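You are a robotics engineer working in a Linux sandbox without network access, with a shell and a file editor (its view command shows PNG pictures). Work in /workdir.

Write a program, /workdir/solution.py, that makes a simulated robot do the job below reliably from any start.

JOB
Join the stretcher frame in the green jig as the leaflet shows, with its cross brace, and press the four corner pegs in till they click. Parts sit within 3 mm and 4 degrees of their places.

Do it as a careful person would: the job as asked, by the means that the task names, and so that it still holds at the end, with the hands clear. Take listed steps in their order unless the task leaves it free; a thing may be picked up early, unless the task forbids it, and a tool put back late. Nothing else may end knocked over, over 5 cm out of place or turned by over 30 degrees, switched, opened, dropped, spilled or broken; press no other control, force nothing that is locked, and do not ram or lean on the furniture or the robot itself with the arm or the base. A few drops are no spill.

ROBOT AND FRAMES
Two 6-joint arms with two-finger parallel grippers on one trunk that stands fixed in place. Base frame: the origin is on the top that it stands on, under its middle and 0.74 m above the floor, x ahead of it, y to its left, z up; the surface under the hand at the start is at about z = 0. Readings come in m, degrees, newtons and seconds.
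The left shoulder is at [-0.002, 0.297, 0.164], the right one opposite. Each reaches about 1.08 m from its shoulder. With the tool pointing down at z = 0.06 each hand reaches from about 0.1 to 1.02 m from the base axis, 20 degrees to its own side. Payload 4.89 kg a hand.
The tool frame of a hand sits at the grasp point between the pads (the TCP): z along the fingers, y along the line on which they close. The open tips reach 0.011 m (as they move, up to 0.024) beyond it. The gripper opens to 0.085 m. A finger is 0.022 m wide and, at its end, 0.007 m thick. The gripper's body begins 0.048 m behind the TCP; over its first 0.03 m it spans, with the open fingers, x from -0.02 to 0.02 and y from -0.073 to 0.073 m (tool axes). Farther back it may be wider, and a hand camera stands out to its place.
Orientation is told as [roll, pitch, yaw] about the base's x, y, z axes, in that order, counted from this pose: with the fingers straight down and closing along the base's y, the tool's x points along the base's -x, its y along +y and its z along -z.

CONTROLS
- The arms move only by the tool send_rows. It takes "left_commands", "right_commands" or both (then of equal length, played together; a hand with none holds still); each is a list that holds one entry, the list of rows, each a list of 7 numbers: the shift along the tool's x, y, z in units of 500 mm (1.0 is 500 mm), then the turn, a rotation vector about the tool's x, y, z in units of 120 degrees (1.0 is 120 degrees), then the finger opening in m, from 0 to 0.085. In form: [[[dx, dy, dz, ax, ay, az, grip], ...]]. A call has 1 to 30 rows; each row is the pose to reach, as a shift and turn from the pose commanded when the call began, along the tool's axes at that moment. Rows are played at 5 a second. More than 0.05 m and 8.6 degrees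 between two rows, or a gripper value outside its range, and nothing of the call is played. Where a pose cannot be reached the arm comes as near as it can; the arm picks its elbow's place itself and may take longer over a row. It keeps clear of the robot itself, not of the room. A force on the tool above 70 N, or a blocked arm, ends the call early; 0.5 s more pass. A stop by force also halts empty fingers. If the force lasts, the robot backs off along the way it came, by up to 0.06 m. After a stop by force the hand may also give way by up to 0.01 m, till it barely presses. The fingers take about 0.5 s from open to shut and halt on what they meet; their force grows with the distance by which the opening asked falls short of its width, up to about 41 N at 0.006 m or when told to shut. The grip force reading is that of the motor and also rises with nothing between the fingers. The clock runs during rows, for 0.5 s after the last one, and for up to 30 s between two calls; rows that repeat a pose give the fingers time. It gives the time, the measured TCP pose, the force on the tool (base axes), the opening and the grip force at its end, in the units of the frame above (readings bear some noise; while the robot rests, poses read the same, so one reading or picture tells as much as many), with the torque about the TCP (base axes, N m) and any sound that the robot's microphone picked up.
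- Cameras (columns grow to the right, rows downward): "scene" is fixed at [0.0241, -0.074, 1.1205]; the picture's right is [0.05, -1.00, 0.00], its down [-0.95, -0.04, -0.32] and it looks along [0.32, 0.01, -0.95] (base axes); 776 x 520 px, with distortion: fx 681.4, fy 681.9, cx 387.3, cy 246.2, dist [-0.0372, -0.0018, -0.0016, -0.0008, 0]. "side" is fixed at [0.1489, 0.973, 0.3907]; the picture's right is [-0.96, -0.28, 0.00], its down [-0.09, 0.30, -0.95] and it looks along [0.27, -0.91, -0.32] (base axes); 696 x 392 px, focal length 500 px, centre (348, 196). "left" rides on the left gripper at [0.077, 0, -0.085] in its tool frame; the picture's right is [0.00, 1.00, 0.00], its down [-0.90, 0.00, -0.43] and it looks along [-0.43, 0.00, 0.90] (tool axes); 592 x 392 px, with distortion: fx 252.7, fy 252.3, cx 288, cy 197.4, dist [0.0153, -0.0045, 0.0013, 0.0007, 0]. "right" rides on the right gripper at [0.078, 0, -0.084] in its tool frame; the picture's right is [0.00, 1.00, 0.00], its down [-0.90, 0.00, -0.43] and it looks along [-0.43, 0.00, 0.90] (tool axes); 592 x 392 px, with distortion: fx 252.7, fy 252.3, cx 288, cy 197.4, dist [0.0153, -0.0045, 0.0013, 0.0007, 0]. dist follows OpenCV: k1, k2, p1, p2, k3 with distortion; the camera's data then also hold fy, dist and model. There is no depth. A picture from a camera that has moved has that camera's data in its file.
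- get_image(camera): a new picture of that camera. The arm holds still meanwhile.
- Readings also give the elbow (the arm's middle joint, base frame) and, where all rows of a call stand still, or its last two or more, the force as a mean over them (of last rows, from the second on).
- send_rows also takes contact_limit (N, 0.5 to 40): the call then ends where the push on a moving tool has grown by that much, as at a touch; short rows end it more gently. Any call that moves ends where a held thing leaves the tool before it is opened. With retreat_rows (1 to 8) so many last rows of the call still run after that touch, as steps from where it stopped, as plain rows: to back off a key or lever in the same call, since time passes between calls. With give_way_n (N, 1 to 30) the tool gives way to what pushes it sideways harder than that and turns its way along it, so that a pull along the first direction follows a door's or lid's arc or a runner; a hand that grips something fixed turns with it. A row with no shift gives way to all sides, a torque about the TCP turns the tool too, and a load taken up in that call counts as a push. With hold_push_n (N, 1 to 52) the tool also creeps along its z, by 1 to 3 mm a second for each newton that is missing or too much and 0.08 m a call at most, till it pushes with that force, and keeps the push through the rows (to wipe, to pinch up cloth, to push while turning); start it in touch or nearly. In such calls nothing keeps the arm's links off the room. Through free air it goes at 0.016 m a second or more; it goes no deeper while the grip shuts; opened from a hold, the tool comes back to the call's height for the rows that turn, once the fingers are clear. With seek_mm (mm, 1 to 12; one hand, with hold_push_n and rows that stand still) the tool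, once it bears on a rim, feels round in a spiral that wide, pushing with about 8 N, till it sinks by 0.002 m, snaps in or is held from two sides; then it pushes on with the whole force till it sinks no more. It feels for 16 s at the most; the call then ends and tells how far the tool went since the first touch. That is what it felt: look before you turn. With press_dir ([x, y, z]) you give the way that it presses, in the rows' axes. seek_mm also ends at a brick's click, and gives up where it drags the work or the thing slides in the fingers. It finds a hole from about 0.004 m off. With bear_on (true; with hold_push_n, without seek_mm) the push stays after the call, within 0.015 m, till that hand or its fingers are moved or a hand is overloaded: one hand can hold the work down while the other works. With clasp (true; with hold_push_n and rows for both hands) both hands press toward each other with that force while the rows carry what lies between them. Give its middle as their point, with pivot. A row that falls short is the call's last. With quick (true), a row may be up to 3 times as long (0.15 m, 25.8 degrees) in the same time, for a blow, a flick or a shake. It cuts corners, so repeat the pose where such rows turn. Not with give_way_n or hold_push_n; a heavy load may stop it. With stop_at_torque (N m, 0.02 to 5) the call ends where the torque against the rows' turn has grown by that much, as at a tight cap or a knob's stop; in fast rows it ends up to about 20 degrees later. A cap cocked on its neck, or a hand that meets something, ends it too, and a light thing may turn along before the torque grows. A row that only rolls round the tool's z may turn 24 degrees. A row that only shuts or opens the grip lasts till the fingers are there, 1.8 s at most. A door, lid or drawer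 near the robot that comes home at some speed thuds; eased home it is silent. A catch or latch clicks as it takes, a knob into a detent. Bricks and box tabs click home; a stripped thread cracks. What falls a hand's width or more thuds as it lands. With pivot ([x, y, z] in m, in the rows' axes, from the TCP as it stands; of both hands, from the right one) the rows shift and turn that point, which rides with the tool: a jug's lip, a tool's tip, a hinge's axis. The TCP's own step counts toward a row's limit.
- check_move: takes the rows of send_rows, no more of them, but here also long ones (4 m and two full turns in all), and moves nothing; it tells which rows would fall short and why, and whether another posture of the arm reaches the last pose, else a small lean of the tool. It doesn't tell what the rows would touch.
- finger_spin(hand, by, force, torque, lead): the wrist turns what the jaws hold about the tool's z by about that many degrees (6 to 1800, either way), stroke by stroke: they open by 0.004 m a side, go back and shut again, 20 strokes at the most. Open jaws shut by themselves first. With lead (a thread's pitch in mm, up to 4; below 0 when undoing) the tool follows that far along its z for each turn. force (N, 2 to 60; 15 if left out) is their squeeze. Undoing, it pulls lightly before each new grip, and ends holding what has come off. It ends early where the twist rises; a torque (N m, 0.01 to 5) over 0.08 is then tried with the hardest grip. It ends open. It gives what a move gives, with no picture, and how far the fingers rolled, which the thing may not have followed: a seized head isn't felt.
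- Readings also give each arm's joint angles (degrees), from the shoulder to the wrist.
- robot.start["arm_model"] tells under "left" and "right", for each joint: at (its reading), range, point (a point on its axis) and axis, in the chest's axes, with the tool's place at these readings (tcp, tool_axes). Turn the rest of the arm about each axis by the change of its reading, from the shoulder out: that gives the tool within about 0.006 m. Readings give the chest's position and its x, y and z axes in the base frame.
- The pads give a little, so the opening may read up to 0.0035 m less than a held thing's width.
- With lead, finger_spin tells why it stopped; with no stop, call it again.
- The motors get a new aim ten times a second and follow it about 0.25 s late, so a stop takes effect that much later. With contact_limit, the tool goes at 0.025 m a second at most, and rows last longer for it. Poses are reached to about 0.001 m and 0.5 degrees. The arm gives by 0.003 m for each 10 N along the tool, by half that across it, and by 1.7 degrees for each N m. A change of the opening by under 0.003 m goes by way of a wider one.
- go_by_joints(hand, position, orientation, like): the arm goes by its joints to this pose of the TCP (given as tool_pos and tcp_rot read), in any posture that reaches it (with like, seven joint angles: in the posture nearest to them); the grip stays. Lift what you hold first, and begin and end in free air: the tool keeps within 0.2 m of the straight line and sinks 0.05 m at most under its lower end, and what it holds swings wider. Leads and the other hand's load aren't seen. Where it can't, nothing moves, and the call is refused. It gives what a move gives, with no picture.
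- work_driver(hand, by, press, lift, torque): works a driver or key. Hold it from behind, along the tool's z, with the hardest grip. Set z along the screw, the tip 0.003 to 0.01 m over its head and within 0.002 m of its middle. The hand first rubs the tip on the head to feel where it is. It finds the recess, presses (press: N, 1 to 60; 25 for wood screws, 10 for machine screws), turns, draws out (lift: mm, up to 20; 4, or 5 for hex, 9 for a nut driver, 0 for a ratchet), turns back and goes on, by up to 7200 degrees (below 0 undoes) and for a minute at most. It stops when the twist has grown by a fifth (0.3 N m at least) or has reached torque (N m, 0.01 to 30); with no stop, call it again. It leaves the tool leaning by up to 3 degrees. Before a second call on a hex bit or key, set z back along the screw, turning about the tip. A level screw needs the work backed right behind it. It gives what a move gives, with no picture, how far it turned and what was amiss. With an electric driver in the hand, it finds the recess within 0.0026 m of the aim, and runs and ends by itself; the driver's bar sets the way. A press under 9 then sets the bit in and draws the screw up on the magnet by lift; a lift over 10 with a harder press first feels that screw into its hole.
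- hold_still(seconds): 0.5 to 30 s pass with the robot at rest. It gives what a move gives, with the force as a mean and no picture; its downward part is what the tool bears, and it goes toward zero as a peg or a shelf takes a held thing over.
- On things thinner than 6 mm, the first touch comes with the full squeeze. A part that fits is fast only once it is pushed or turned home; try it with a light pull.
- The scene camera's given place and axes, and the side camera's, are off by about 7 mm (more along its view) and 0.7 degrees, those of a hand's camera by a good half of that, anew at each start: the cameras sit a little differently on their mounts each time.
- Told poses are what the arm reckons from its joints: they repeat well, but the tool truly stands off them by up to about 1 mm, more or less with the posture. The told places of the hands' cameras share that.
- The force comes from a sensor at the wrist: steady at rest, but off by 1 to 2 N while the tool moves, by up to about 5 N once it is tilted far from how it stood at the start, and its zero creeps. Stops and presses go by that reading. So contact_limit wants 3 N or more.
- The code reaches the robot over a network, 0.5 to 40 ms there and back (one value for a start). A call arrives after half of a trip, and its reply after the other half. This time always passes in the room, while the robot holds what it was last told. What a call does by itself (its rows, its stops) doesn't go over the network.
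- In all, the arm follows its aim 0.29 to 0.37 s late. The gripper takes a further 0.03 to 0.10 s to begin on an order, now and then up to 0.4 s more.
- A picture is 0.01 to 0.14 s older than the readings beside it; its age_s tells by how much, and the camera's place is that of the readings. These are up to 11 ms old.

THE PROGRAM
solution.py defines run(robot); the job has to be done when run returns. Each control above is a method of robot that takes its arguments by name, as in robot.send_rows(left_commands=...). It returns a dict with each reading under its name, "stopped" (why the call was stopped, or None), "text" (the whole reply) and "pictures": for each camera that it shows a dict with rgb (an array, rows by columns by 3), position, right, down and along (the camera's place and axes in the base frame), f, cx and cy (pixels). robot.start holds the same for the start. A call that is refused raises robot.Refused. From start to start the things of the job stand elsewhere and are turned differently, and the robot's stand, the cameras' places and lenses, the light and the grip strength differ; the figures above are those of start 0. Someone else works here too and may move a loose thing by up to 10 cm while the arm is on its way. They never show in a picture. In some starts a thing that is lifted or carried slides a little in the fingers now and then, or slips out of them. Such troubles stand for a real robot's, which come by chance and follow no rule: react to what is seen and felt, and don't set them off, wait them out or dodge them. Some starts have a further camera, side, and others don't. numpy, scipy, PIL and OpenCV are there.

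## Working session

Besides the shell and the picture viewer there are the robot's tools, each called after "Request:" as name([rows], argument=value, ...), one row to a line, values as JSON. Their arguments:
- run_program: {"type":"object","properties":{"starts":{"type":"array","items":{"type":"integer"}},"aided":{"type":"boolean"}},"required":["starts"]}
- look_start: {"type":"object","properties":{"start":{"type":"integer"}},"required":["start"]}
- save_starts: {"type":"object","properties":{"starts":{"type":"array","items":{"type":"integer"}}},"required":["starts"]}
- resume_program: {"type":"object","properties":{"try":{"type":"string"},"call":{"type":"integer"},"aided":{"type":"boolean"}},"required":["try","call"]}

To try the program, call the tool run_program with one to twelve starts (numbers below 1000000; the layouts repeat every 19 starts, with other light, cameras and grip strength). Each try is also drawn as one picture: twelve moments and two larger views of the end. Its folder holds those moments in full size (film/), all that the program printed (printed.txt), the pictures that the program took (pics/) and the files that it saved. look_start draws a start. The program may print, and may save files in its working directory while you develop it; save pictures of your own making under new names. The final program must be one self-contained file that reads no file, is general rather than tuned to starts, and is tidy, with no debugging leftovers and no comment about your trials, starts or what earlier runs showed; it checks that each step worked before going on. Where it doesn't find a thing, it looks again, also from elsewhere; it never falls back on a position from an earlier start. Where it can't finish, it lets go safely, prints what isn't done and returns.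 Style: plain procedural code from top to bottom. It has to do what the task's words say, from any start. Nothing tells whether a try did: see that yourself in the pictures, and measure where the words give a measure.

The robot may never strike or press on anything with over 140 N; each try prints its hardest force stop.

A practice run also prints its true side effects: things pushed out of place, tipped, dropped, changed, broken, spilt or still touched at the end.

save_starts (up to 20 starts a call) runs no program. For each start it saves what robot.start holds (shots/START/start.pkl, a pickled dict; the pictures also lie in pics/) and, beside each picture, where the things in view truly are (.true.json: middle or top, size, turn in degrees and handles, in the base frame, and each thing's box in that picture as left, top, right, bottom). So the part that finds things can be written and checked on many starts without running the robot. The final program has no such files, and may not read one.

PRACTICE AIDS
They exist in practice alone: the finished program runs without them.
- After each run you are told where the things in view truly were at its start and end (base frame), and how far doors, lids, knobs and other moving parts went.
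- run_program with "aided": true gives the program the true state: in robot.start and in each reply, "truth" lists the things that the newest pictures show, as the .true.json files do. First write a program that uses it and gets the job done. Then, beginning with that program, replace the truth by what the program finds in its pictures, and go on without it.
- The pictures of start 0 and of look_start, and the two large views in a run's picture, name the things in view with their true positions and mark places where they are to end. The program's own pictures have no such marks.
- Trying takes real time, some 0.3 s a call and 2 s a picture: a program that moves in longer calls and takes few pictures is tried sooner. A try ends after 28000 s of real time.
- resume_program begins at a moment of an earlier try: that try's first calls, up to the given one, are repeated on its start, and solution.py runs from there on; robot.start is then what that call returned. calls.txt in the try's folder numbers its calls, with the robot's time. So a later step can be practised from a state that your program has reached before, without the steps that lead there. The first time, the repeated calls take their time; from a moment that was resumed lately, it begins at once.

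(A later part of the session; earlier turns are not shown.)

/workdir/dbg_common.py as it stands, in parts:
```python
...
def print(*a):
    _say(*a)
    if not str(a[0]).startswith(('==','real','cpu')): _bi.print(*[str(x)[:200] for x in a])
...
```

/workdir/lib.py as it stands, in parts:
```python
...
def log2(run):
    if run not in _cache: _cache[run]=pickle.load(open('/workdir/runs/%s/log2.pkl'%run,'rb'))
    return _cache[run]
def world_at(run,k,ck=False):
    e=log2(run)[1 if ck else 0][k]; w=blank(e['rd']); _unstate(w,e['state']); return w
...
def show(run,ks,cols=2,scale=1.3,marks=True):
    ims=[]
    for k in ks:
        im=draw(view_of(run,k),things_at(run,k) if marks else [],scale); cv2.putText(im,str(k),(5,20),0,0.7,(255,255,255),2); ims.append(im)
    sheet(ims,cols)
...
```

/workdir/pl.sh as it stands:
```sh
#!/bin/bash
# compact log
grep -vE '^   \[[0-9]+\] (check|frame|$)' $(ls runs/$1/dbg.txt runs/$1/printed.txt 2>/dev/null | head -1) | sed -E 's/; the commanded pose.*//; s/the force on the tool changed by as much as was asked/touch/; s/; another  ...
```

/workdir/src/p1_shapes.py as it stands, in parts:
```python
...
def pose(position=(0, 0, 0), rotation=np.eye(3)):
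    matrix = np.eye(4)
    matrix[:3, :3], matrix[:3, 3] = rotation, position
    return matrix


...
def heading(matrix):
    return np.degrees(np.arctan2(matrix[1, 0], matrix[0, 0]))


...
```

```bash
cd /workdir; cat src/p8_*.py; cat dbg_common.py build.py ed.py
```

```text
# ---------------------------------------------------------------- joining the frame

MOST_STEPS, MOST_FAILURES, HOVER, PEG_STANDING = 150, 3, 0.022, 0.0085
SEATS = {LONG_BAR.name: [shift(0, y * (CORNER_Y + 0.0001), BAR_HEIGHT / 2) for y in (-1, 1)],
         BRACE.name: [shift(0, 0, BAR_HEIGHT / 2) @ turn("z", 90)],
         SHORT_BAR.name: [shift(x * CORNER_X, 0, BAR_HEIGHT / 2) @ turn("z", 90) for x in (-1, 1)],
         PEG.name: [shift(x * CORNER_X, y * CORNER_Y, BAR_HEIGHT) for x, y in product((-1, 1), repeat=2)]}
JOINTS = {LONG_BAR.name: (-CORNER_X - 0.0002, 0, CORNER_X + 0.0002), SHORT_BAR.name: (-CORNER_Y, CORNER_Y)}
FRAME_FROM_CLOSE = np.array([0.004, 0.004, 0.0006, 0.003, 0.003, 0.02])
IN_ITS_SEAT = np.array([0.0006, 0.0006, FIXED, FIXED, FIXED, 0.005])
BAR_NUDGES = ((0, 0), (0.7, 0), (-0.7, 0), (0, 0.7), (0, -0.7), (1, 1), (-1, -1), (1, -1), (-1, 1))
PEG_FORCES = (14, 19, 26)
PEG_NUDGES = ((0, 0), (1.2, 0), (-1.2, 0), (0, 1), (0, -1), (2.4, 0), (-2.4, 0))


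def free_seats(world, shape):
    """The seats for that shape, relative to the jig, in which no part sits yet."""
    return [seat for seat in SEATS[shape.name] if not any(part.seat is seat for part in world.joined)]


def next_shape(world):
    return next((shape for shape, _ in PART_COUNTS if free_seats(world, shape)), None)


def is_seated(world, part, seat, may_stand=0.0):
    """Whether the part is in the seat, or at most by may_stand above it."""
    error = to_twist(nearest_turn(inverse(world.jig.pose @ seat) @ part.pose, np.eye(4)))
    error[2] -= np.clip(error[2], 0, may_stand)
    if part.shape is PEG:
        return length(error[:3]) < 0.0025 and part.pose[2, 2] > 0.985
    return length(error[:3]) < 0.0025 and np.degrees(length(error[3:] * (0.5, 1, 1))) < 2.5


def landing(frame, shape, seat):
    """The seat's pose, moved to suit the bars that are there. The frame is the jig and the joined parts."""
    if shape is LONG_BAR:
        return frame[0].pose @ seat
    back = inverse(frame[0].pose @ seat)
    joints = np.array([apply(back @ bar.pose, (x, 0, 0)) for bar in frame for x in JOINTS.get(bar.shape.name, ())])
    ends = [joints[length(joints[:, :2] - (x, 0)) < 0.01].mean(axis=0)
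            for x in ((0,) if shape is PEG else (-CORNER_Y, CORNER_Y))]
    skew = np.degrees((ends[-1][1] - ends[0][1]) / (2 * CORNER_Y))
    return frame[0].pose @ seat @ shift(*np.mean(ends, axis=0)[:2]) @ turn("z", skew)


def follow_the_jig(world, views):
    """Brings the pose of the jig, with all that is in it, up to date."""
    frame = [world.jig, *world.joined]
    adjust(views, frame, frame + world.loose, [(frame, ON_ITS_FACE * 0.3)], (6, 4, 3, 2))
    if agreement(views, world.jig, frame + world.loose)[0] < 0.4:
        views = [*views, take_view(world, "scene")]
        moved = nearest_turn(find_jig(views).pose, world.jig.pose) @ inverse(world.jig.pose)
        for item in frame:
            item.pose = moved @ item.pose
        adjust(views, frame, frame, [(frame, ON_ITS_FACE)], (14, 9, 6, 4, 3, 2))


def tool_for(world, hand, place):
    """The tool's pose that brings the held part to the place, provided that there is room for it."""
    held = world.held[hand]
    tool = place @ inverse(held.pose)
    release = shift(z=PEG_STANDING * (held.shape is PEG)) @ tool
    if np.isinf(access_costs(world, hand, held.shape, grasp_of(held), release[None], known_things(world))[0][0]):
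        raise Setback("the %s has slid in the fingers" % held.shape.name)
    return tool


def aim(world, hand, seat, spin):
    """Hovers over the seat till part and frame line up in one picture. Returns the tool's pose for the seat."""
    held = world.held[hand]
    for _ in range(4):
        view = measure_held(world, hand)
        frame = [thing(item.shape, item.pose) for item in (world.jig, *world.joined)]
        others = [*frame, *world.loose, thing(held.shape, view.pose @ held.pose)]
        adjust([view], frame, others, [(frame, FRAME_FROM_CLOSE)], (6, 4, 3, 2))
        dbg("frame", tw(inverse(world.jig.pose) @ frame[0].pose), np.round([agreement([view], item, others) for item in frame], 2).tolist())
        matches = np.array([agreement([view], item, others) for item in frame])
        if matches[:, 0] @ matches[:, 1] < 0.4 * matches[:, 1].sum() or apart(frame[0].pose, world.jig.pose)[0] > 0.003:
            follow_the_jig(world, [view])
            raise Setback("the jig is not where it was")
        if held.shape is PEG:
            adjust([view], frame[1:], others, [([bar], IN_ITS_SEAT) for bar in frame if bar.shape is SHORT_BAR], (3, 2))
        tool = tool_for(world, hand, landing(frame, held.shape, seat) @ spin)
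        distance, angle = apart(view.pose, shift(z=HOVER) @ tool)
        dbg("correction", tw(inverse(view.pose) @ shift(z=HOVER) @ tool))
        move_exactly(world, hand, shift(z=HOVER) @ tool)
        if distance < 0.003 and angle < 1.5:
            return tool
    raise Setback("the %s does not line up" % held.shape.name)


def lower(world, hand, tool, force):
    """Lowers the tool to the pose, or till it meets that force. Returns how far above the pose it ends."""
    move_straight(world, hand, shift(z=-0.002) @ tool, step=0.003, contact_limit=force)
    dbg("lowered", ((tool_pose(world, hand) - tool)[:3, 3] * 1000).round(1), world.readings[hand + "_ft_force"], world.readings[hand + "_moment"], str(world.readings["stopped"])[:18], world.readings.get("heard"))
    if world.held[hand] and not is_gripping(world, hand, world.held[hand].width):
        raise Setback("the %s has slipped" % world.held[hand].shape.name)
    return tool_pose(world, hand)[2, 3] - tool[2, 3]


def set_in(world, hand, seat, spin):
    """Lowers the held part into its seat, trying a little to each side where it meets a rim."""
    held = world.held[hand]
    for ahead, aside in PEG_NUDGES if held.shape is PEG else BAR_NUDGES:
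        measure_held(world, hand)
        move_freely(world, hand, shift(z=HOVER) @ tool_for(world, hand, world.jig.pose @ seat @ spin))
        tool = aim(world, hand, seat, spin)
        tool = pose((ahead * np.cross(UP, tool[:3, 1]) + aside * tool[:3, 1]) / 1000) @ tool
        move_exactly(world, hand, shift(z=HOVER - 0.003) @ tool)
        force, may_stand = (8, 0.0105) if held.shape is PEG else (TOUCH, 0.0035)
        if lower(world, hand, tool, force) < may_stand:
            return
        rise(world, hand)
    world.frame_in_doubt, held.failures = True, MOST_FAILURES
    raise Setback("the %s does not go into its seat" % held.shape.name)


def press_home(world, part):
    """Presses on the part with closed fingers. Tells whether it clicks or is felt to be all the way down."""
    is_peg = part.shape is PEG
    top = (0, 0, HEAD_HEIGHT) if is_peg else (0.03 * (part.shape is LONG_BAR), 0, BAR_HEIGHT / 2)
    hand, tool = plan_press(world, apply(part.pose, top), known_things(world, part))
    world.opening[hand] = 0.0
    travel(world, hand, over(tool), [tool])
    move_exactly(world, hand, shift(z=0.016 if is_peg else HOVER) @ tool)
    for force in PEG_FORCES if is_peg else (TOUCH,):
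        world.heard = ""
        height = lower(world, hand, shift(z=-0.008) @ tool, force) - 0.008
        part.clicked = is_peg and (part.clicked or "snap" in world.heard)
        is_down = -0.003 < height < (0.0005 if is_peg else 0.0016)
        if part.clicked or (is_down and force != PEG_FORCES[0]):
            break
        move_straight(world, hand, shift(z=height + 0.006) @ tool)
    rise(world, hand)
    return part.clicked or is_down


def add_to_frame(world, part, seat):
    """Notes that the part sits in that seat, and presses it home."""
    place = landing([world.jig, *world.joined], part.shape, seat)
    part.pose, part.seat = nearest_turn(place, part.pose), seat
    part.clicked, part.home = part.shape is PEG and "snap" in world.heard, False
    world.loose = [other for other in world.loose if other is not part]
    world.joined.append(part)
    world.frame_in_doubt = True
    rise_both(world)
    part.home = press_home(world, part)


def join_held(world, hand, seat, access):
    spin = pose(rotation=(inverse(world.jig.pose @ seat) @ access.pose)[:3, :3])
    tool, world.heard = world.jig.pose @ seat @ spin @ access.grasp.pose, ""
    dbg("place", hand, seat[:3, 3], "cost %.1f" % access.cost, access.opening, postures_for(hand, tool).round())
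    travel(world, hand, over(tool), [tool])
    set_in(world, hand, seat, spin)
    add_to_frame(world, let_go(world, hand, access.opening), seat)


def is_pinned(world, part):
    """Whether a peg has clicked home at the part."""
    return any(peg.clicked and box_distance(apply(inverse(part.pose), peg.pose[:3, 3]), part.shape.bounds[None]) < 0.005
               for peg in world.joined)


def check_frame(world):
    """Measures the joined parts from two sides. One that is not in its seat counts as loose again."""
    views = []
    for _ in range(2):
        views.append(look_at(world, patch(world.jig.pose, 0.125, 0.1), 0.19, views))
    follow_the_jig(world, views)
    frame = [world.jig, *world.joined]
    adjust(views, frame, frame + world.loose, [([view], POSE_SPREAD * 2) for view in views], (3, 2))
    for part in world.joined[::-1]:
        trial, others = thing(part.shape, part.pose), known_things(world, part)
        share, count = refit(views, trial, others, ANY_WAY * 0.2, (6, 4, 3, 2))
        seat = world.jig.pose @ part.seat  # dbg(
        dbg("check", views[0].number, part.shape.name, "%.2f" % share, count, tw(inverse(seat) @ nearest_turn(trial.pose, seat)))
        if not (is_pinned(world, part) or part.home and share > 0.45 and is_seated(world, trial, part.seat)):
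            world.joined, part.pose = [other for other in world.joined if other is not part], trial.pose
            world.loose.append(part)
            print("A %s is not in its seat." % part.shape.name)
        elif part.shape is not PEG:
            refit(views, part, others, IN_ITS_SEAT * (3, 3, 1, 1, 1, 3), (3, 2))
    world.frame_in_doubt = False


def lies_in_the_jig(world, part):
    points = apply(inverse(world.jig.pose) @ part.pose, part.shape.surface)
    return box_distance(points, box(0.13, 0.105, (0, 0.1))[None]).min() < 0


def fetch_part(world, shape, seats, places):
    """Picks up a part of that shape, or first one that lies in the jig in the way."""
    wanted = [part for part in world.loose if part.shape is shape or lies_in_the_jig(world, part)]
    if not wanted:
        return search_everywhere(world, shape)
    part = look_closely(world, min(wanted, key=lambda part: part.tries - 100 * lies_in_the_jig(world, part)
                                   + length(part.pose[:3, 3] - world.jig.pose[:3, 3])))
    if part is None:
        return None
    for seat in seats:
        if part.shape is shape and is_seated(world, part, seat, 0.011 * (shape is PEG)) and part.tries % 4 in (1, 2):
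            world.heard = ""
            return add_to_frame(world, part, seat)
    due_to_drag = part.tries % 4 == 0 and not lies_in_the_jig(world, part)
    pick = None if due_to_drag else plan_pick(world, part, places if part.shape is shape else [])
    return pick_up(world, part, pick) if pick else drag_clear(world, part)


def take_next_step(world, shape):
    """Fetches a part of that shape, or brings the one that is held nearer to being joined."""
    seats = free_seats(world, shape)
    places = [world.jig.pose @ seat @ shift(z=PEG_STANDING * (shape is PEG)) for seat in seats]
    hand = next((hand for hand in HANDS if world.held[hand]), None)
    if hand is None and world.lost:
        return search_for_lost(world)
    if hand is None:
        return fetch_part(world, shape, seats, places)
    held = world.held[hand]
    held.failures += 1
    if held.shape is not shape or held.failures > MOST_FAILURES:
        return put_down(world, hand)
    measure_held(world, hand)
    access = best_access(world, hand, shape, grasp_of(held), places, known_things(world))
    if access:
        return join_held(world, hand, seats[access.place], access)
    takings = accesses(world, OTHER[hand], shape, places, known_things(world))
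    meeting = plan_meeting(world, hand, shape, grasp_of(held), takings)
    return hand_over(world, hand, meeting) if meeting else put_down(world, hand)


def withdraw(world):
    """Lays down what is still held, and takes both hands away from the work."""
    for hand in HANDS * 2:
        try:
            rise_both(world)
            if world.held[hand]:
                put_down(world, hand)
            if apart(tool_pose(world, hand), arm_links(hand, RESTING)[0][0])[0] > 0.02:
                go_to_posture(world, hand, RESTING)
        except (Setback, world.robot.Refused) as trouble:
            print("While withdrawing: %s." % trouble)


def run(robot):
    world = Record(robot=robot, readings=robot.start, opening=dict.fromkeys(HANDS, WIDE_OPEN),
                   held=dict.fromkeys(HANDS), heard="", joined=[], loose=[], lost=[], room_margin=0.035,
                   refused={hand: [] for hand in HANDS}, calibration=[], surveyed=False, frame_in_doubt=False)
    world.mounts = {camera: told_mount(world, camera) for camera in (*HANDS, "scene")}
    restore(world)  # dbg(
    troubled = False
    for _ in range(MOST_STEPS):
        checkpoint(world)  # dbg(
        try:
            if troubled:
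                recover(world)
            troubled = False
            if not world.calibration:
                world.calibration = learn_the_room(world)
            elif not world.surveyed:
                survey(world, world.calibration, 0.3)
                world.surveyed = True
            elif world.frame_in_doubt and not any(world.held.values()):
                check_frame(world)
            elif next_shape(world):
                take_next_step(world, next_shape(world))
            else:
                break
        except (Setback, robot.Refused, ValueError) as trouble:
            print("Setback: %s." % trouble)
            dbg(_tb.format_exc() if not isinstance(trouble, Setback) else "")
            troubled = True
    withdraw(world)
    for shape, count in PART_COUNTS:
        if free_seats(world, shape):
            print("Not done: %d of %d %ss not joined." % (len(free_seats(world, shape)), count, shape.name))
    if not next_shape(world):
        print("The frame is joined, and its four pegs are pressed home.")

# ======== development only
import pickle as _pk, time as _tm, base64 as _b64, traceback as _tb
np.set_printoptions(precision=4,suppress=True,linewidth=200)
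_LOG=[]; _CK=[]; _W=[None]; _T0=_tm.process_time()
_SH={s.name:s for s in (LONG_BAR,SHORT_BAR,BRACE,PEG,JIG,BOARD,LEAFLET)}
import builtins as _bi
_F=open('dbg.txt','w')
def _say(*a): _bi.print(*a,file=_F,flush=True)
def print(*a):
    _say(*a)
    if not str(a[0]).startswith(('==','real','cpu')): _bi.print(*[str(x)[:200] for x in a])
def dbg(*a): _say('   [%.0f]'%(_W[0].readings['t'] if _W[0] else 0),*a)
def tw(m,at=np.eye(4)):
    t=to_twist(inverse(at)@m@at); return 'mm %s deg %s'%((t[:3]*1000).round(1),np.degrees(t[3:]).round(1))
def _dump(x):
    if x is None: return None
    d=dict(vars(x)); d['shape']=x.shape.name
    if 'seat' in d: d['seat']=[k for k,s in enumerate(SEATS[x.shape.name]) if s is x.seat][0]
    return d
def _undump(d):
    if d is None: return None
    x=Record(**d); x.shape=_SH[d['shape']]
    if 'seat' in d: x.seat=SEATS[d['shape']][d['seat']]
    return x
def _state(w):
    d={k:v for k,v in vars(w).items() if k not in('robot','calibration','readings','held','mounts','joined','loose','jig','board','leaflet')}
    d['lost']=[_dump(x) for x in w.lost]
    d.update(held={h:_dump(x) for h,x in w.held.items()},mounts={k:m.pose for k,m in w.mounts.items()},joined=[_dump(x) for x in w.joined],loose=[_dump(x) for x in w.loose])
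    d.update({k:_dump(getattr(w,k,None)) for k in('jig','board','leaflet')})
    return _pk.loads(_pk.dumps(d))
def _unstate(w,d):
    vars(w).update(_pk.loads(_pk.dumps(d)))
    w.held={h:_undump(x) for h,x in d['held'].items()}; w.mounts={k:Record(pose=p) for k,p in d['mounts'].items()}
    w.joined=[_undump(x) for x in d['joined']]; w.loose=[_undump(x) for x in d['loose']]; w.lost=[_undump(x) for x in d.get('lost',[])]
    for k in('jig','board','leaflet'): setattr(w,k,_undump(d[k]))
def _rd(w): return {k:x for k,x in w.readings.items() if k not in('pictures','arm_model','text')}
def restore(world):
    _W[0]=world
    if _RESUME: world.surveyed=True; world.calibration=[1]; _unstate(world,_pk.loads(_b64.b64decode(_RESUME)))
    return bool(_RESUME)
def checkpoint(world):
    _CK.append(dict(t=world.readings['t'],state=_state(world),rd=_rd(world)))
    if len(_CK)>_MAXSTALL and len(_CK[-_MAXSTALL]['state']['joined'])>=len(world.joined): raise RuntimeError('stalled')
    print('== checkpoint',len(_CK)-1,'t',world.readings['t'],'cpu %.0f'%(_tm.process_time()-_T0),'pics',len(_LOG),'joined',len(world.joined),'loose',len(world.loose),{h:x.shape.name for h,x in world.held.items() if x})
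_make_view=make_view
def make_view(world,camera,picture):
    v=_make_view(world,camera,picture); v.number=len(_LOG)
    _LOG.append(dict(cam=camera,pic={k:x for k,x in picture.items() if k!='rgb'},png=cv2.imencode('.png',np.asarray(picture['rgb']))[1].tobytes(),rd=_rd(world),state=_state(world)))
    return v
_told=told_mount
def told_mount(world,camera): return None if _RESUME else _told(world,camera)
_play=play
def play(world,hand,tools,**options):
    a=tool_pose(world,hand)
    try: r=_play(world,hand,tools,**options)
    except Setback:
        print('PLAY-SHORT',world.readings['text'][:700].replace('\n',' | ')); raise
    d=apart(tool_pose(world,hand),tools[-1])
    if (r and not options) or (not r and (d[0]>0.007 or d[1]>1)):
        print('PLAY',hand,len(tools),'short by',np.round(d,4),'joints',world.readings[hand+'_joint angles'],'other',posture(world,OTHER[hand]).round(),'\n  ',world.readings['stopped'])
    if world.readings.get('heard') and 'snap' not in str(world.readings.get('heard')): dbg('HEARD',world.readings['heard'])
    return r
_agrees=robot_agrees
def robot_agrees(world,hand,tools,then):
    r=_agrees(world,hand,tools,then)
    if not r:
        some=[tools[k] for k in np.unique(np.linspace(0,len(tools)-1,26).round().astype(int))]+list(then)
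        dbg('ROBOT DISAGREES',hand,len(some),len(then),postures_for(hand,np.array(some))[::9].round().tolist(),posture(world,OTHER[hand]).round(),world.robot.check_move(**as_rows(world,hand,tool_pose(world,hand),some))['text'].split('(',1)[-1][:200])
        _DIS.append(1)
        if len(_DIS)>_MAXDIS: raise RuntimeError('too many')
    return r
_run=run
_TIMES={}
class _Timed:
    def __init__(s,r): s.r=r; s.start=r.start; s.Refused=r.Refused
    def __getattr__(s,n):
        def f(**k):
            t=_tm.time()
            try: return getattr(s.r,n)(**k)
            finally: e=_TIMES.setdefault(n,[0,0]); e[0]+=1; e[1]+=round(_tm.time()-t,2)
        return f
def run(robot):
    t0=_tm.time()
    try: _run(_Timed(robot))
    finally:
        print('real %.0f'%(_tm.time()-t0),{k:(a,round(b)) for k,(a,b) in _TIMES.items()},_tm.strftime('%H:%M:%S',_tm.gmtime(t0)))
        _pk.dump((_LOG,_CK),open('log2.pkl','wb')); print('cpu',_tm.process_time()-_T0,'pics',len(_LOG))
_RESUME=None; _DIS=[]; _MAXDIS=30; _MAXSTALL=30
"""build.py [final | RUNDIR checkpoint]"""
import sys,glob,pickle,base64,re
src=''.join(open(f).read() for f in sorted(glob.glob('/workdir/src/p*.py')))
if sys.argv[1:]==['final']:
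    out=[]; dedent=None
    for l in src.split('\n'):
        if dedent is not None:
            out.append(l[4:]); dedent=None; continue
        if 'dbg(' in l:
            continue
        out.append(l)
    src='\n'.join(out).rstrip()+'\n'
else:
    src+=open('/workdir/dbg_common.py').read()
    if len(sys.argv)>2:
        ck=pickle.load(open('/workdir/runs/%s/log2.pkl'%sys.argv[1],'rb'))[1][int(sys.argv[2])]
        src+='_RESUME=%r\n'%base64.b64encode(pickle.dumps(ck['state']))
        print('t',ck['t'])
        for l in open('/workdir/runs/%s/calls.txt'%sys.argv[1]):
            if any(abs(float(x)-ck['t'])<0.06 for x in re.findall(r'\d+\.\d+',l)[:2]): print(l.rstrip()[:150])
open('/workdir/solution.py','w').write(src); compile(src,'s','exec'); print(len(src.split('\n')),'lines')
def sub(p,a,b):
    import glob
    p=glob.glob('/workdir/src/'+p+'*.py')[0] if len(p)==2 else '/workdir/'+p
    s=open(p).read(); assert s.count(a)==1,(p,s.count(a),a); open(p,'w').write(s.replace(a,b))
def func(p,name,new):
    import glob,re
    p=glob.glob('/workdir/src/'+p+'*.py')[0]; s=open(p).read()
    i=s.index('def %s('%name); m=re.search(r'\n\n\n|\Z',s[i:]); j=i+m.start()
    new=new.strip('\n')
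    open(p,'w').write(s[:i]+new+s[j:] if new else s[:i]+s[j+3:])
```

```bash
cd /workdir; ./pl.sh 021_start6 170 | head -120; cat lib.py
```

```text
== ck 0 t 0.0 cpu 0 pics 0 joined 0 loose 0 {}
== ck 1 t 61.5 cpu 4 pics 10 joined 0 loose 0 {}
 [98] found long bar [0.309 0.3676 0.023 ] [-0. 0. 1.] 0.95
 [98] found short bar [ 0.2188 -0.1163 0.023 ] [0. 0. 1.] 0.91
 [98] found long bar [0.3091 0.2996 0.023 ] [-0. 0. 1.] 0.95
 [98] found short bar [ 0.4756 -0.3186 0.009 ] [0. 0. 1.] 0.85
 [98] found peg [ 0.1833 -0.2628 0.0299] [-0. -0. 1.] 0.93
 [98] found cross brace [0.3319 0.5077 0.0211] [-0.17 -0.1 0.98] 0.79
 [98] found peg [ 0.3175 -0.2086 0.0299] [ 0. -0. 1.] 0.98
 [98] found peg [ 0.1408 -0.0675 0.0159] [-0. -0. 1.] 0.91
 [98] found peg [ 0.1358 -0.0123 0.0159] [-0. -0. 1.] 0.98
== ck 2 t 98.3 cpu 16 pics 17 joined 0 loose 9 {}
 [121] pick long bar [0.3095 0.2997 0.023 ] [ 0. -0. 1.] fit 0.87 right cost 2.9 0.038
 [133] hover 0.97 94 mm [-0.4 -0.2 0. ] deg [-0. -0. 0.]
== ck 3 t 143.6 cpu 21 pics 20 joined 0 loose 8 {'right': 'long bar'}
 [144] held 20 [0.91 0.86 0.6 0.7 0.86] 74 mm [ 0.1 0.8 -0. ] deg [-0.1 -0.3 0.2]
 [144] place right [0. 0.0856 0.009 ] cost 0.3 0.046 [[ 54. 17. 116. 133. 90. -39.]]
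 [148] held 21 [0.91 0.86 0.68 0.75 0.54] 72 mm [-0. 0. -0.1] deg [-0. 0.2 -0.1]
 [150] held 22 [0.93 0.88 0.72 0.78 0.56] 72 mm [ 0. -0. -0.] deg [0. 0. 0.]
Setback: the jig is not where it was.
== ck 4 t 150.2 cpu 22 pics 24 joined 0 loose 8 {'right': 'long bar'}
 [154] held 24 [0.9 0.85 0.66 0.74 0.55] 72 mm [-0. 0. 0.1] deg [ 0. -0. -0.]
 [154] put down at [0.209 0.0972 0.023 ] [0. 0. 1.]
== ck 5 t 163.2 cpu 24 pics 25 joined 0 loose 9 {}
 [175] pick long bar [0.309 0.3679 0.023 ] [-0. 0. 1.] fit 0.95 left cost 1.9 0.046
 [181] hover 0.94 84 mm [-0.3 -0. 0. ] deg [-0. -0. -0.]
== ck 6 t 192.2 cpu 27 pics 28 joined 0 loose 8 {'left': 'long bar'}
 [192] held 28 [0.92 0.87 0.72 0.88 0.56] 88 mm [-0.3 -0.2 0.1] deg [-0. -0.4 -0.1]
 [192] place left [0. 0.0856 0.009 ] cost 1.2 0.046 [[-151. -32. 155. 116. 103. 121.]]
 [197] held 29 [0.87 0.82 0.67 0.61 0.86] 90 mm [ 0.2 0.2 -0.6] deg [0. 0.3 0.1]
PLAY left 2 short by [0.0013 1.1247] joints [-149.6, -33.5, 0.0, 151.8, 109.9, 103.5, 121.5] other [ 58. 10. 116. 126. 90. -32.] 
 None
 [199] held 30 [0.38 0.74 0.74 0.6 0.56] 76 mm [ 0.3 -0. 0.4] deg [ 0. -7.5 0.3]
PLAY left 2 short by [0.0011 1.118 ] joints [-147.9, -31.4, 0.0, 146.9, 107.1, 102.4, 123.7] other [ 58. 10. 116. 126. 90. -32.] 
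 None
 [202] held 31 [0.33 0.75 0.75 0.6 0.57] 76 mm [0.3 0. 0.3] deg [ 0. -7.4 0.3]
Setback: the jig is not where it was.
== ck 7 t 204.5 cpu 29 pics 33 joined 0 loose 8 {'left': 'long bar'}
 [208] held 33 [0.76 0.71 0.54 0.55 0.69] 83 mm [ 0. -0. 0.1] deg [-0. -0.1 -0. ]
 [208] put down at [ 0.309 -0.0028 0.023 ] [0. 0. 1.]
== ck 8 t 236.0 cpu 31 pics 34 joined 0 loose 9 {}
 [249] not confirmed long bar [ 0.3094 -0.0029 0.0685] None 34
== ck 9 t 248.9 cpu 34 pics 36 joined 0 loose 8 {}
 [259] doubtful long bar [0.2852 0.0191 0.0602] [ 0.09 0.05 -0.99] 0.62
 [259] searched for long bar [ 0.3094 -0.0029 0.0685] found
== ck 10 t 258.6 cpu 37 pics 38 joined 0 loose 9 {}
 [273] not confirmed long bar [0.2852 0.0191 0.0602] None 38
== ck 11 t 272.9 cpu 41 pics 40 joined 0 loose 8 {}
 [297] searched for long bar [0.2852 0.0191 0.0602] still missing
== ck 12 t 297.2 cpu 47 pics 44 joined 0 loose 8 {}
 [311] not confirmed long bar [0.2086 0.0973 0.051 ] None 44
== ck 13 t 311.0 cpu 51 pics 46 joined 0 loose 7 {}
 [341] searched for long bar [0.2086 0.0973 0.051 ] still missing
== ck 14 t 340.9 cpu 62 pics 50 joined 0 loose 7 {}
 [437] forgot peg [ 0.1358 -0.0123 0.0159] 0.29 58
 [448] found peg [ 0.1356 -0.012 0.0159] [ 0. -0. 1.] 0.81
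Setback: a long bar cannot be found.
== ck 15 t 607.4 cpu 124 pics 85 joined 0 loose 7 {}
 [610] searched for peg [ 0.1358 -0.0123 0.0159] found
== ck 16 t 609.9 cpu 124 pics 85 joined 0 loose 7 {}
 [643] doubtful long bar [ 0.6486 -0.2938 0.0278] [ 0.14 -0.67 -0.73] 0.59
 [667] forgot long bar [ 0.6486 -0.2938 0.0278] 0.32 46
Setback: a long bar cannot be found.
== ck 17 t 874.4 cpu 184 pics 120 joined 0 loose 7 {}
 [903] searched for long bar [ 0.6486 -0.2938 0.0278] still missing
== ck 18 t 903.3 cpu 187 pics 124 joined 0 loose 7 {}
Setback: a long bar cannot be found.
== ck 19 t 1167.5 cpu 240 pics 159 joined 0 loose 7 {}
Setback: a long bar cannot be found.
== ck 20 t 1431.7 cpu 296 pics 194 joined 0 loose 7 {}
Setback: a long bar cannot be found.
== ck 21 t 1702.0 cpu 355 pics 229 joined 0 loose 7 {}
Setback: a long bar cannot be found.
== ck 22 t 1970.5 cpu 416 pics 264 joined 0 loose 7 {}
Setback: a long bar cannot be found.
== ck 23 t 2229.9 cpu 473 pics 299 joined 0 loose 7 {}
Setback: a long bar cannot be found.
== ck 24 t 2490.3 cpu 528 pics 334 joined 0 loose 7 {}
Setback: a long bar cannot be found.
== ck 25 t 2759.7 cpu 585 pics 369 joined 0 loose 7 {}
 [2889] doubtful long bar [ 0.2253 -0.0517 0.0226] [-0.01 -0.03 -1. ] 0.62
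 [2928] forgot long bar [ 0.2253 -0.0517 0.0226] 0.29 65
Setback: a long bar cannot be found.
== ck 26 t 3021.5 cpu 639 pics 404 joined 0 loose 7 {}
 [3049] searched for long bar [ 0.2253 -0.0517 0.0226] still missing
== ck 27 t 3048.7 cpu 648 pics 408 joined 0 loose 7 {}
Setback: a long bar cannot be found.
== ck 28 t 3337.7 cpu 725 pics 443 joined 0 loose 7 {}
 [3374] doubtful long bar [ 0.6404 -0.2956 0.0349] [ 0.21 -0.67 -0.71] 0.59
 [3402] forgot long bar [ 0.6404 -0.2956 0.0349] 0.24 41
Setback: a long bar cannot be found.
== ck 29 t 3617.5 cpu 799 pics 478 joined 0 loose 7 {}
 [3649] searched for long bar [ 0.6404 -0.2956 0.0349] still missing
real 4594 {'get_image': (482, 537), 'check_move': (524, 669), 'send_rows': (884, 2505), 'hold_still': (14, 29)} 00:29:57
cpu 804.607636006 pics 482
import glob as _g
exec(''.join(open(f).read() for f in sorted(_g.glob('/workdir/src/p*.py'))))
np.set_printoptions(precision=4,suppress=True,linewidth=200)
def blank(readings):
    return Record(robot=None,readings=readings,opening={h:0.085 for h in HANDS},held={h:None for h in HANDS},heard='',mounts={},joined=[],loose=[],lost=[],refused={h:[] for h in HANDS},room_margin=0.015)
def draw(view,items,scale=1.5,others=None):
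    im=np.clip(view.rgb[:,:,::-1]*(0.6+0.4*view.free[...,None]),0,255).astype(np.uint8)
    im=cv2.resize(im,None,fx=scale,fy=scale,interpolation=cv2.INTER_CUBIC)
    for it in items:
        m=match_edges(view,it,items if others is None else others,2)
        if not m: continue
        px=project(view,apply(it.pose,m.points)); ok=m.trust*np.exp(-(m.offsets/1.3)**4)>0.5
        for p,o in zip(px,ok): cv2.circle(im,tuple(((p+0.5)*scale-0.5).round().astype(int).tolist()),1,(255,255,0) if o else (0,0,255),-1)
    return im
def sheet(ims,cols,path='/workdir/tmp/a.png'):
    h=max(i.shape[0] for i in ims); w=max(i.shape[1] for i in ims)
    ims=[cv2.copyMakeBorder(i,0,h-i.shape[0],0,w-i.shape[1],0) for i in ims]
    while len(ims)%cols: ims.append(ims[0]*0)
    cv2.imwrite(path,np.vstack([np.hstack(ims[i:i+cols]) for i in range(0,len(ims),cols)]))
import pickle,time,truth as TR
def load(path):
    L,mounts,poses,rw,fw=pickle.load(open(path+'/log.pkl','rb'))[:5]
    w=blank(None); w.mounts={k:Record(pose=p) for k,p in mounts.items()}
    w.jig=thing(JIG,poses['jig']); w.board=thing(BOARD,poses['board']); w.leaflet=thing(LEAFLET,poses['leaflet']); w.right_wall=rw; w.far_wall=fw
    V=[]
    for k,l in enumerate(L):
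        w.readings=l['rd']; p=dict(l['pic']); p['rgb']=cv2.imdecode(np.frombuffer(l['png'],np.uint8),1)
        V.append(make_view(w,l['cam'],p)); V[-1].number=k
    return w,V
NAMES={'long bar':'long stretcher bar','short bar':'short stretcher bar','cross brace':'cross brace','peg':'corner peg'}
def compare(parts,s):
    T=[t for t in TR.truth(s%19) if t['name'] in NAMES.values()]
    for p in parts:
        c=apply(p.pose,p.shape.bounds.mean(0)); t=min(T,key=lambda t:length(c-t['centre'])+(t['name']!=NAMES[p.shape.name])*0.01); t['hit']=1
        e=(c-t['centre'])*1000; tilt=np.degrees(np.arccos(np.clip(p.pose[2,2],-1,1)))
        bad=length(e)>3 or abs(tilt-t['tilt'])>8 or t['name']!=NAMES[p.shape.name]
        print('  ','BAD' if bad else '   ',p.shape.name,c.round(3),'err',e.round(1),'tilt',round(tilt),t['tilt'],'fit',round(getattr(p,'fit',0),2))
    for t in T:
        if 'hit' not in t: print('   MISSED',t['name'],t['centre'],t['tilt'])
def true_world(s):
    st=TR.start(s); w=blank(st); w.lost=[]; T=TR.truth(s); g=lambda n:[t for t in T if t['name']==n]
    w.robot=Record(start=st); w.mounts={c:told_mount(w,c) for c in st['pictures']}
    b=np.array((g('stretcher work board') or [dict(centre=[.359,.098,0])])[0]['centre']); l=(g('stretcher leaflet') or [dict(centre=[.634,.133])])[0]['centre']; j=g('stretcher jig')[0]
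    w.board=thing(BOARD,shift(b[0],b[1],.014)); w.jig=thing(JIG,shift(*j['centre'][:2],.034)@turn('z',j['yaw']))
    w.leaflet=thing(LEAFLET,shift(l[0]-.0965,l[1],.005)@turn('y',30)); w.right_wall=b[1]-.635; w.far_wall=b[0]+.375
    for t in T:
        for sh,_ in PART_COUNTS:
            if NAMES[sh.name]!=t['name']: continue
            P=shift(*t['centre'])@turn('z',t['yaw']); opts=[P@turn(a,k*t['tilt']) for a in ('x','y') for k in (1,-1)]
            if sh is PEG: opts=[o@shift(z=.0025) for o in opts]
            if t['tilt']==90: opts=opts[:2]
            def bad(o): return abs(distance_to_things(apply(o,sh.surface),[w.board,w.jig]).min())
            p=thing(sh,min(opts,key=bad)); lay_flat(w,p); p.true=t; w.loose.append(p)
    return w

_SH={s.name:s for s in (LONG_BAR,SHORT_BAR,BRACE,PEG,JIG,BOARD,LEAFLET)}
_pk=pickle
_d=open('/workdir/dbg_common.py').read()
exec(_d[_d.index('def tw('):_d.index('def _rd(')])
_cache={}
def log2(run):
    if run not in _cache: _cache[run]=pickle.load(open('/workdir/runs/%s/log2.pkl'%run,'rb'))
    return _cache[run]
def world_at(run,k,ck=False):
    e=log2(run)[1 if ck else 0][k]; w=blank(e['rd']); _unstate(w,e['state']); return w
def view_of(run,k,mounts=None):
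    l=log2(run)[0][k]; w=world_at(run,k)
    if mounts: w.mounts=mounts
    p=dict(l['pic']); p['rgb']=cv2.imdecode(np.frombuffer(l['png'],np.uint8),1)
    v=make_view(w,l['cam'],p); v.number=k; return v
def things_at(run,k):
    w=world_at(run,k)
    return [x for x in [w.board,w.jig]+w.joined+w.loose if x]+[thing(h.shape,tool_pose(w,n)@h.pose) for n,h in w.held.items() if h]
def show(run,ks,cols=2,scale=1.3,marks=True):
    ims=[]
    for k in ks:
        im=draw(view_of(run,k),things_at(run,k) if marks else [],scale); cv2.putText(im,str(k),(5,20),0,0.7,(255,255,255),2); ims.append(im)
    sheet(ims,cols)
def dbg(*a): print('   ',*a)
def crop(run,k,point,items=None,half=55,scale=4,gamma=0.8,text=''):
    v=view_of(run,k); im=draw(v,items or [],scale,[]); im=cv2.copyMakeBorder(im,*[half*scale]*4,0)
    c=(np.clip(project(v,np.array(point,float)[None])[0],0,np.array(v.free.shape[::-1])-1)*scale).astype(int)
    im=im[c[1]:c[1]+2*half*scale,c[0]:c[0]+2*half*scale].copy(); im=(255*(im/255)**gamma).astype(np.uint8)
    cv2.putText(im,'%s %d %s %s'%(run[4:],k,v.camera,text),(5,20),0,0.55,(255,255,0),2); return im
```

```bash
cd /workdir; cat > tmp/v1.py <<'E'
from lib import *
show('021_start6',[16,22,23,24,32,33],cols=3,scale=0.9)
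for k in (22,23,24,25,32,33,34): 
    w=world_at('021_start6',k); print(k,log2('021_start6')[0][k]['cam'],w.jig.pose[:3,3],heading(w.jig.pose))
E
python tmp/v1.py; ls runs/021_start6 runs/021_start6/film; ./pl.sh 021_start14 170 | head -90
```

```text
22 right [0.33   0.1096 0.034 ] 93.4456793834445
23 scene [0.3281 0.1088 0.034 ] 94.12975170808116
24 right [0.0351 0.5358 0.034 ] 90.87568461511519
25 left [0.0351 0.5358 0.034 ] 90.87568461511519
32 scene [0.0344 0.5326 0.034 ] 90.66426019417298
33 left [-0.1213 -0.4713  0.034 ] 162.8027351111781
34 left [-0.1213 -0.4713  0.034 ] 162.8027351111781
runs/021_start6:
calls.txt
dbg.txt
film
film.png
log2.pkl
pics
printed.txt
solution.py

runs/021_start6/film:
00_0s.png
01_94s.png
02_229s.png
03_428s.png
04_721s.png
05_1046s.png
06_1547s.png
07_1930s.png
08_2266s.png
09_2526s.png
10_3091s.png
11_3649s.png
== ck 0 t 0.0 cpu 0 pics 0 joined 0 loose 0 {}
== ck 1 t 62.0 cpu 4 pics 10 joined 0 loose 0 {}
 [120] found short bar [ 0.2588 -0.1398 0.023 ] [ 0. -0. 1.] 0.90
 [120] found short bar [ 0.1208 -0.0877 0.009 ] [ 0. -0. 1.] 0.95
 [120] found long bar [0.3168 0.3761 0.023 ] [0. 0. 1.] 0.96
 [120] found peg [ 0.3579 -0.2108 0.0299] [-0. -0. 1.] 0.99
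 [120] found peg [ 0.294 -0.2227 0.0299] [-0. -0. 1.] 0.97
 [120] found peg [ 0.439 -0.276 0.0299] [ 0. -0. 1.] 0.96
 [120] found long bar [0.3087 0.3002 0.023 ] [-0. 0. 1.] 0.98
 [120] found cross brace [0.2496 0.4903 0.023 ] [-0. -0. 1.] 0.94
 [120] found peg [ 0.3338 -0.3469 0.0159] [ 0. -0. 1.] 1.00
== ck 2 t 119.7 cpu 16 pics 17 joined 0 loose 9 {}
 [147] pick long bar [0.3088 0.3 0.023 ] [-0. 0. 1.] fit 0.90 right cost 1.4 0.046
 [160] hover 0.97 94 mm [-0.1 0.2 -0. ] deg [-0. -0. -0.]
== ck 3 t 171.3 cpu 21 pics 20 joined 0 loose 8 {'right': 'long bar'}
 [171] held 20 [0.97 0.92 0.74 0.8 0.7 ] 72 mm [0.2 0.8 0.1] deg [-0.3 -0.4 0.1]
 [171] place right [0. 0.0856 0.009 ] cost 0.3 0.046 [[ 56. 15. 119. 133. 90. -34.]]
 [175] held 21 [0.94 0.89 0.83 0.79 0.8 ] 81 mm [-0.1 -0. -0.1] deg [-0. 0.3 -0. ]
 [178] held 22 [0.94 0.89 0.84 0.79 0.81] 82 mm [ 0. -0. -0.1] deg [-0. 0. 0.]
 [178] correction mm [-0.7 0.8 -0.2] deg [-0.3 0.3 -0.2]
 [189] lowered [ 0.4 0.5 -0.1] [0.2, 0.4, 0.3] [0.07, 0.09, 0.02] stopped in row 10 None
 [200] lowered [-0.2 0.1 8. ] [-0.1, -0.1, 0.9] [0.01, -0.02, 0.01] stopped in row 10 None
== ck 4 t 202.1 cpu 22 pics 23 joined 1 loose 8 {}
== ck 5 t 213.0 cpu 23 pics 25 joined 1 loose 8 {}
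 [232] pick long bar [0.3169 0.3761 0.023 ] [ 0. -0. 1.] fit 0.86 left cost 0.8 0.046
 [241] hover 0.95 94 mm [0.1 0.2 0. ] deg [ 0. -0. -0.]
== ck 6 t 252.8 cpu 27 pics 28 joined 1 loose 7 {'left': 'long bar'}
 [253] held 28 [0.89 0.84 0.78 0.81 0.76] 63 mm [ 0.3 -0.1 0.1] deg [ 0.2 -0.4 0.1]
 [253] place left [ 0. -0.0856 0.009 ] cost 0.1 0.046 [[ 21. 5. 131. 136. 90. -69.]]
 [265] held 29 [0.97 0.92 0.92 0.92 0.77] 75 mm [0.3 0.1 0.6] deg [ 0. 1.7 -0. ]
 [267] held 30 [0.99 0.94 0.74 0.83 0.77] 75 mm [ 0. -0. -0.1] deg [-0. 0.1 0. ]
 [267] correction mm [ 0.9 0. -0.4] deg [ 0. -0.4 -0.2]
 [278] lowered [ 0.1 -0.2 -0.7] [-0.5, 0.1, 1.6] [0.08, -0.02, -0.01] stopped in row 10 None
 [290] lowered [ 0.2 -0.4 7.9] [-0.5, 0.1, 1.2] [-0.03, -0.05, 0.0] stopped in row 10 None
== ck 7 t 291.9 cpu 28 pics 31 joined 2 loose 7 {}
== ck 8 t 306.1 cpu 29 pics 33 joined 2 loose 7 {}
 [316] pick cross brace [0.2498 0.49 0.023 ] [0. 0. 1.] fit 0.95 left cost 1.5 0.036
 [325] hover 0.92 35 mm [ 0.2 0.1 -0. ] deg [ 0. -0. -0.]
== ck 9 t 336.0 cpu 32 pics 36 joined 2 loose 6 {'left': 'cross brace'}
 [336] held 36 [0.99 0.94 0.82 0.74 0.89] 41 mm [ 0.3 -0.3 -0.3] deg [ 0. -0.2 0.1]
 [336] place left [0. 0. 0.009] cost 0.2 0.036 [[ 41. 0. 142. 154. 99. 39.]]
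 [348] held 37 [0.96 0.91 0.75 0.8 0.72] 37 mm [0.4 0. 0.1] deg [-0. -0.1 -0. ]
 [350] held 38 [0.97 0.92 0.89 0.75 0.79] 35 mm [-0. 0. -0.1] deg [ 0. 0. -0.]
 [350] correction mm [ 0.4 -0. 0.7] deg [ 0.1 -0.3 0.2]
 [360] lowered [-0. 0.2 0.1] [0.4, 0.0, 1.3] [-0.04, 0.1, 0.02] stopped in row 9 ( None
 [372] lowered [ 0. -0.3 8. ] [0.2, 0.3, 0.7] [-0.04, 0.0, 0.02] stopped in row 10 None
== ck 10 t 373.9 cpu 33 pics 39 joined 3 loose 6 {}
== ck 11 t 385.7 cpu 34 pics 41 joined 3 loose 6 {}
 [392] pick short bar [ 0.2589 -0.1397 0.023 ] [ 0. -0. 1.] fit 0.99 left cost 0.7 0.046
 [407] hover 0.99 62 mm [-0.3 0.1 0. ] deg [ 0. -0. 0.]
== ck 12 t 418.2 cpu 39 pics 44 joined 3 loose 5 {'left': 'short bar'}
 [418] held 44 [0.95 0.9 0.87 0.78 0.87] 47 mm [ 0. -0.2 0.4] deg [ 0. -0.4 -0.2]
 [418] place left [0.111 0. 0.009] cost 0.0 0.046 [[ 17. -12. 147. 134. 90. 17.]]
 [422] held 45 [0.96 0.91 0.83 0.79 0.9 ] 47 mm [-0.1 -0. -0.1] deg [-0. 0.6 -0.1]
 [424] held 46 [0.95 0.89 0.9 0.8 0.9 ] 47 mm [ 0.1 -0.1 -0.1] deg [-0. -0.6 0.2]
 [424] correction mm [-0.2 0.3 -0.5] deg [-0.1 0.6 0.1]
 [435] lowered [-0. -0.2 -0.3] [-1.3, 0.7, 3.2] [-0.08, -0.28, 0.02] None None
 [446] lowered [-0.1 -0.3 7.8] [0.4, 0.8, 1.5] [-0.13, 0.04, 0.02] stopped in row 10 None
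== ck 13 t 448.1 cpu 40 pics 47 joined 4 loose 5 {}
== ck 14 t 460.3 cpu 40 pics 49 joined 4 loose 5 {}
 [474] pick short bar [ 0.1208 -0.0877 0.009 ] [-0. 0. 1.] fit 0.96 left cost 3.3 0.046
 [488] hover 0.97 62 mm [-0.1 -0.1 -0. ] deg [ 0. 0. -0.1]
PLAY left 5 short by [0.0005 0.2828] joints [70.0, 16.6, 0.0, 105.0, 107.1, 94.6, -17.8] other [ -8. -12. 104. 92. 90. -0.] 
 stopped in row 7 (left hand): the held thing left the tool
Setback: the left hand was stopped: stopped in row 7 (left hand): the held thing left the tool
== ck 15 t 499.7 cpu 44 pics 52 joined 4 loose 4 {'left': 'short bar'}
The short bar has left the fingers.
== ck 16 t 512.8 cpu 45 pics 54 joined 4 loose 4 {}
 [523] found short bar [ 0.1106 -0.0852 0.009 ] [-0. -0. 1.] 0.94
 [523] searched for short bar [ 0.1207 -0.0877 0.0818] found
== ck 17 t 522.9 cpu 46 pics 56 joined 4 loose 5 {}
 [537] drag short bar [ 0.1103 -0.0849 0.009 ] [-0.0173 0.01 0. ] left
 [556] dragged mm [-18.2 5.3 3.9] deg [-0. 0.2 -0. ] [1.8, 0.5, 5.2]
== ck 18 t 558.6 cpu 48 pics 58 joined 4 loose 5 {}
 [579] drag short bar [ 0.0951 -0.077 0.009 ] [0. 0.05 0. ] left
 [590] dragged mm [-12.2 -48.2 2.3] deg [-0.2 0.2 0. ] [0.4, -1.9, 5.9]
== ck 19 t 592.4 cpu 50 pics 60 joined 4 loose 5 {}
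Setback: no hand can press there.
== ck 20 t 612.1 cpu 52 pics 62 joined 4 loose 5 {}
Setback: no hand can press there.
== ck 21 t 629.3 cpu 53 pics 64 joined 4 loose 5 {}
Setback: no hand can press there.
== ck 22 t 645.7 cpu 54 pics 66 joined 4 loose 5 {}
Setback: no hand can press there.
== ck 23 t 662.6 cpu 56 pics 68 joined 4 loose 5 {}
Setback: no hand can press there.
== ck 24 t 679.5 cpu 58 pics 70 joined 4 loose 5 {}
Setback: no hand can press there.
== ck 25 t 696.5 cpu 59 pics 72 joined 4 loose 5 {}
Setback: no hand can press there.
```

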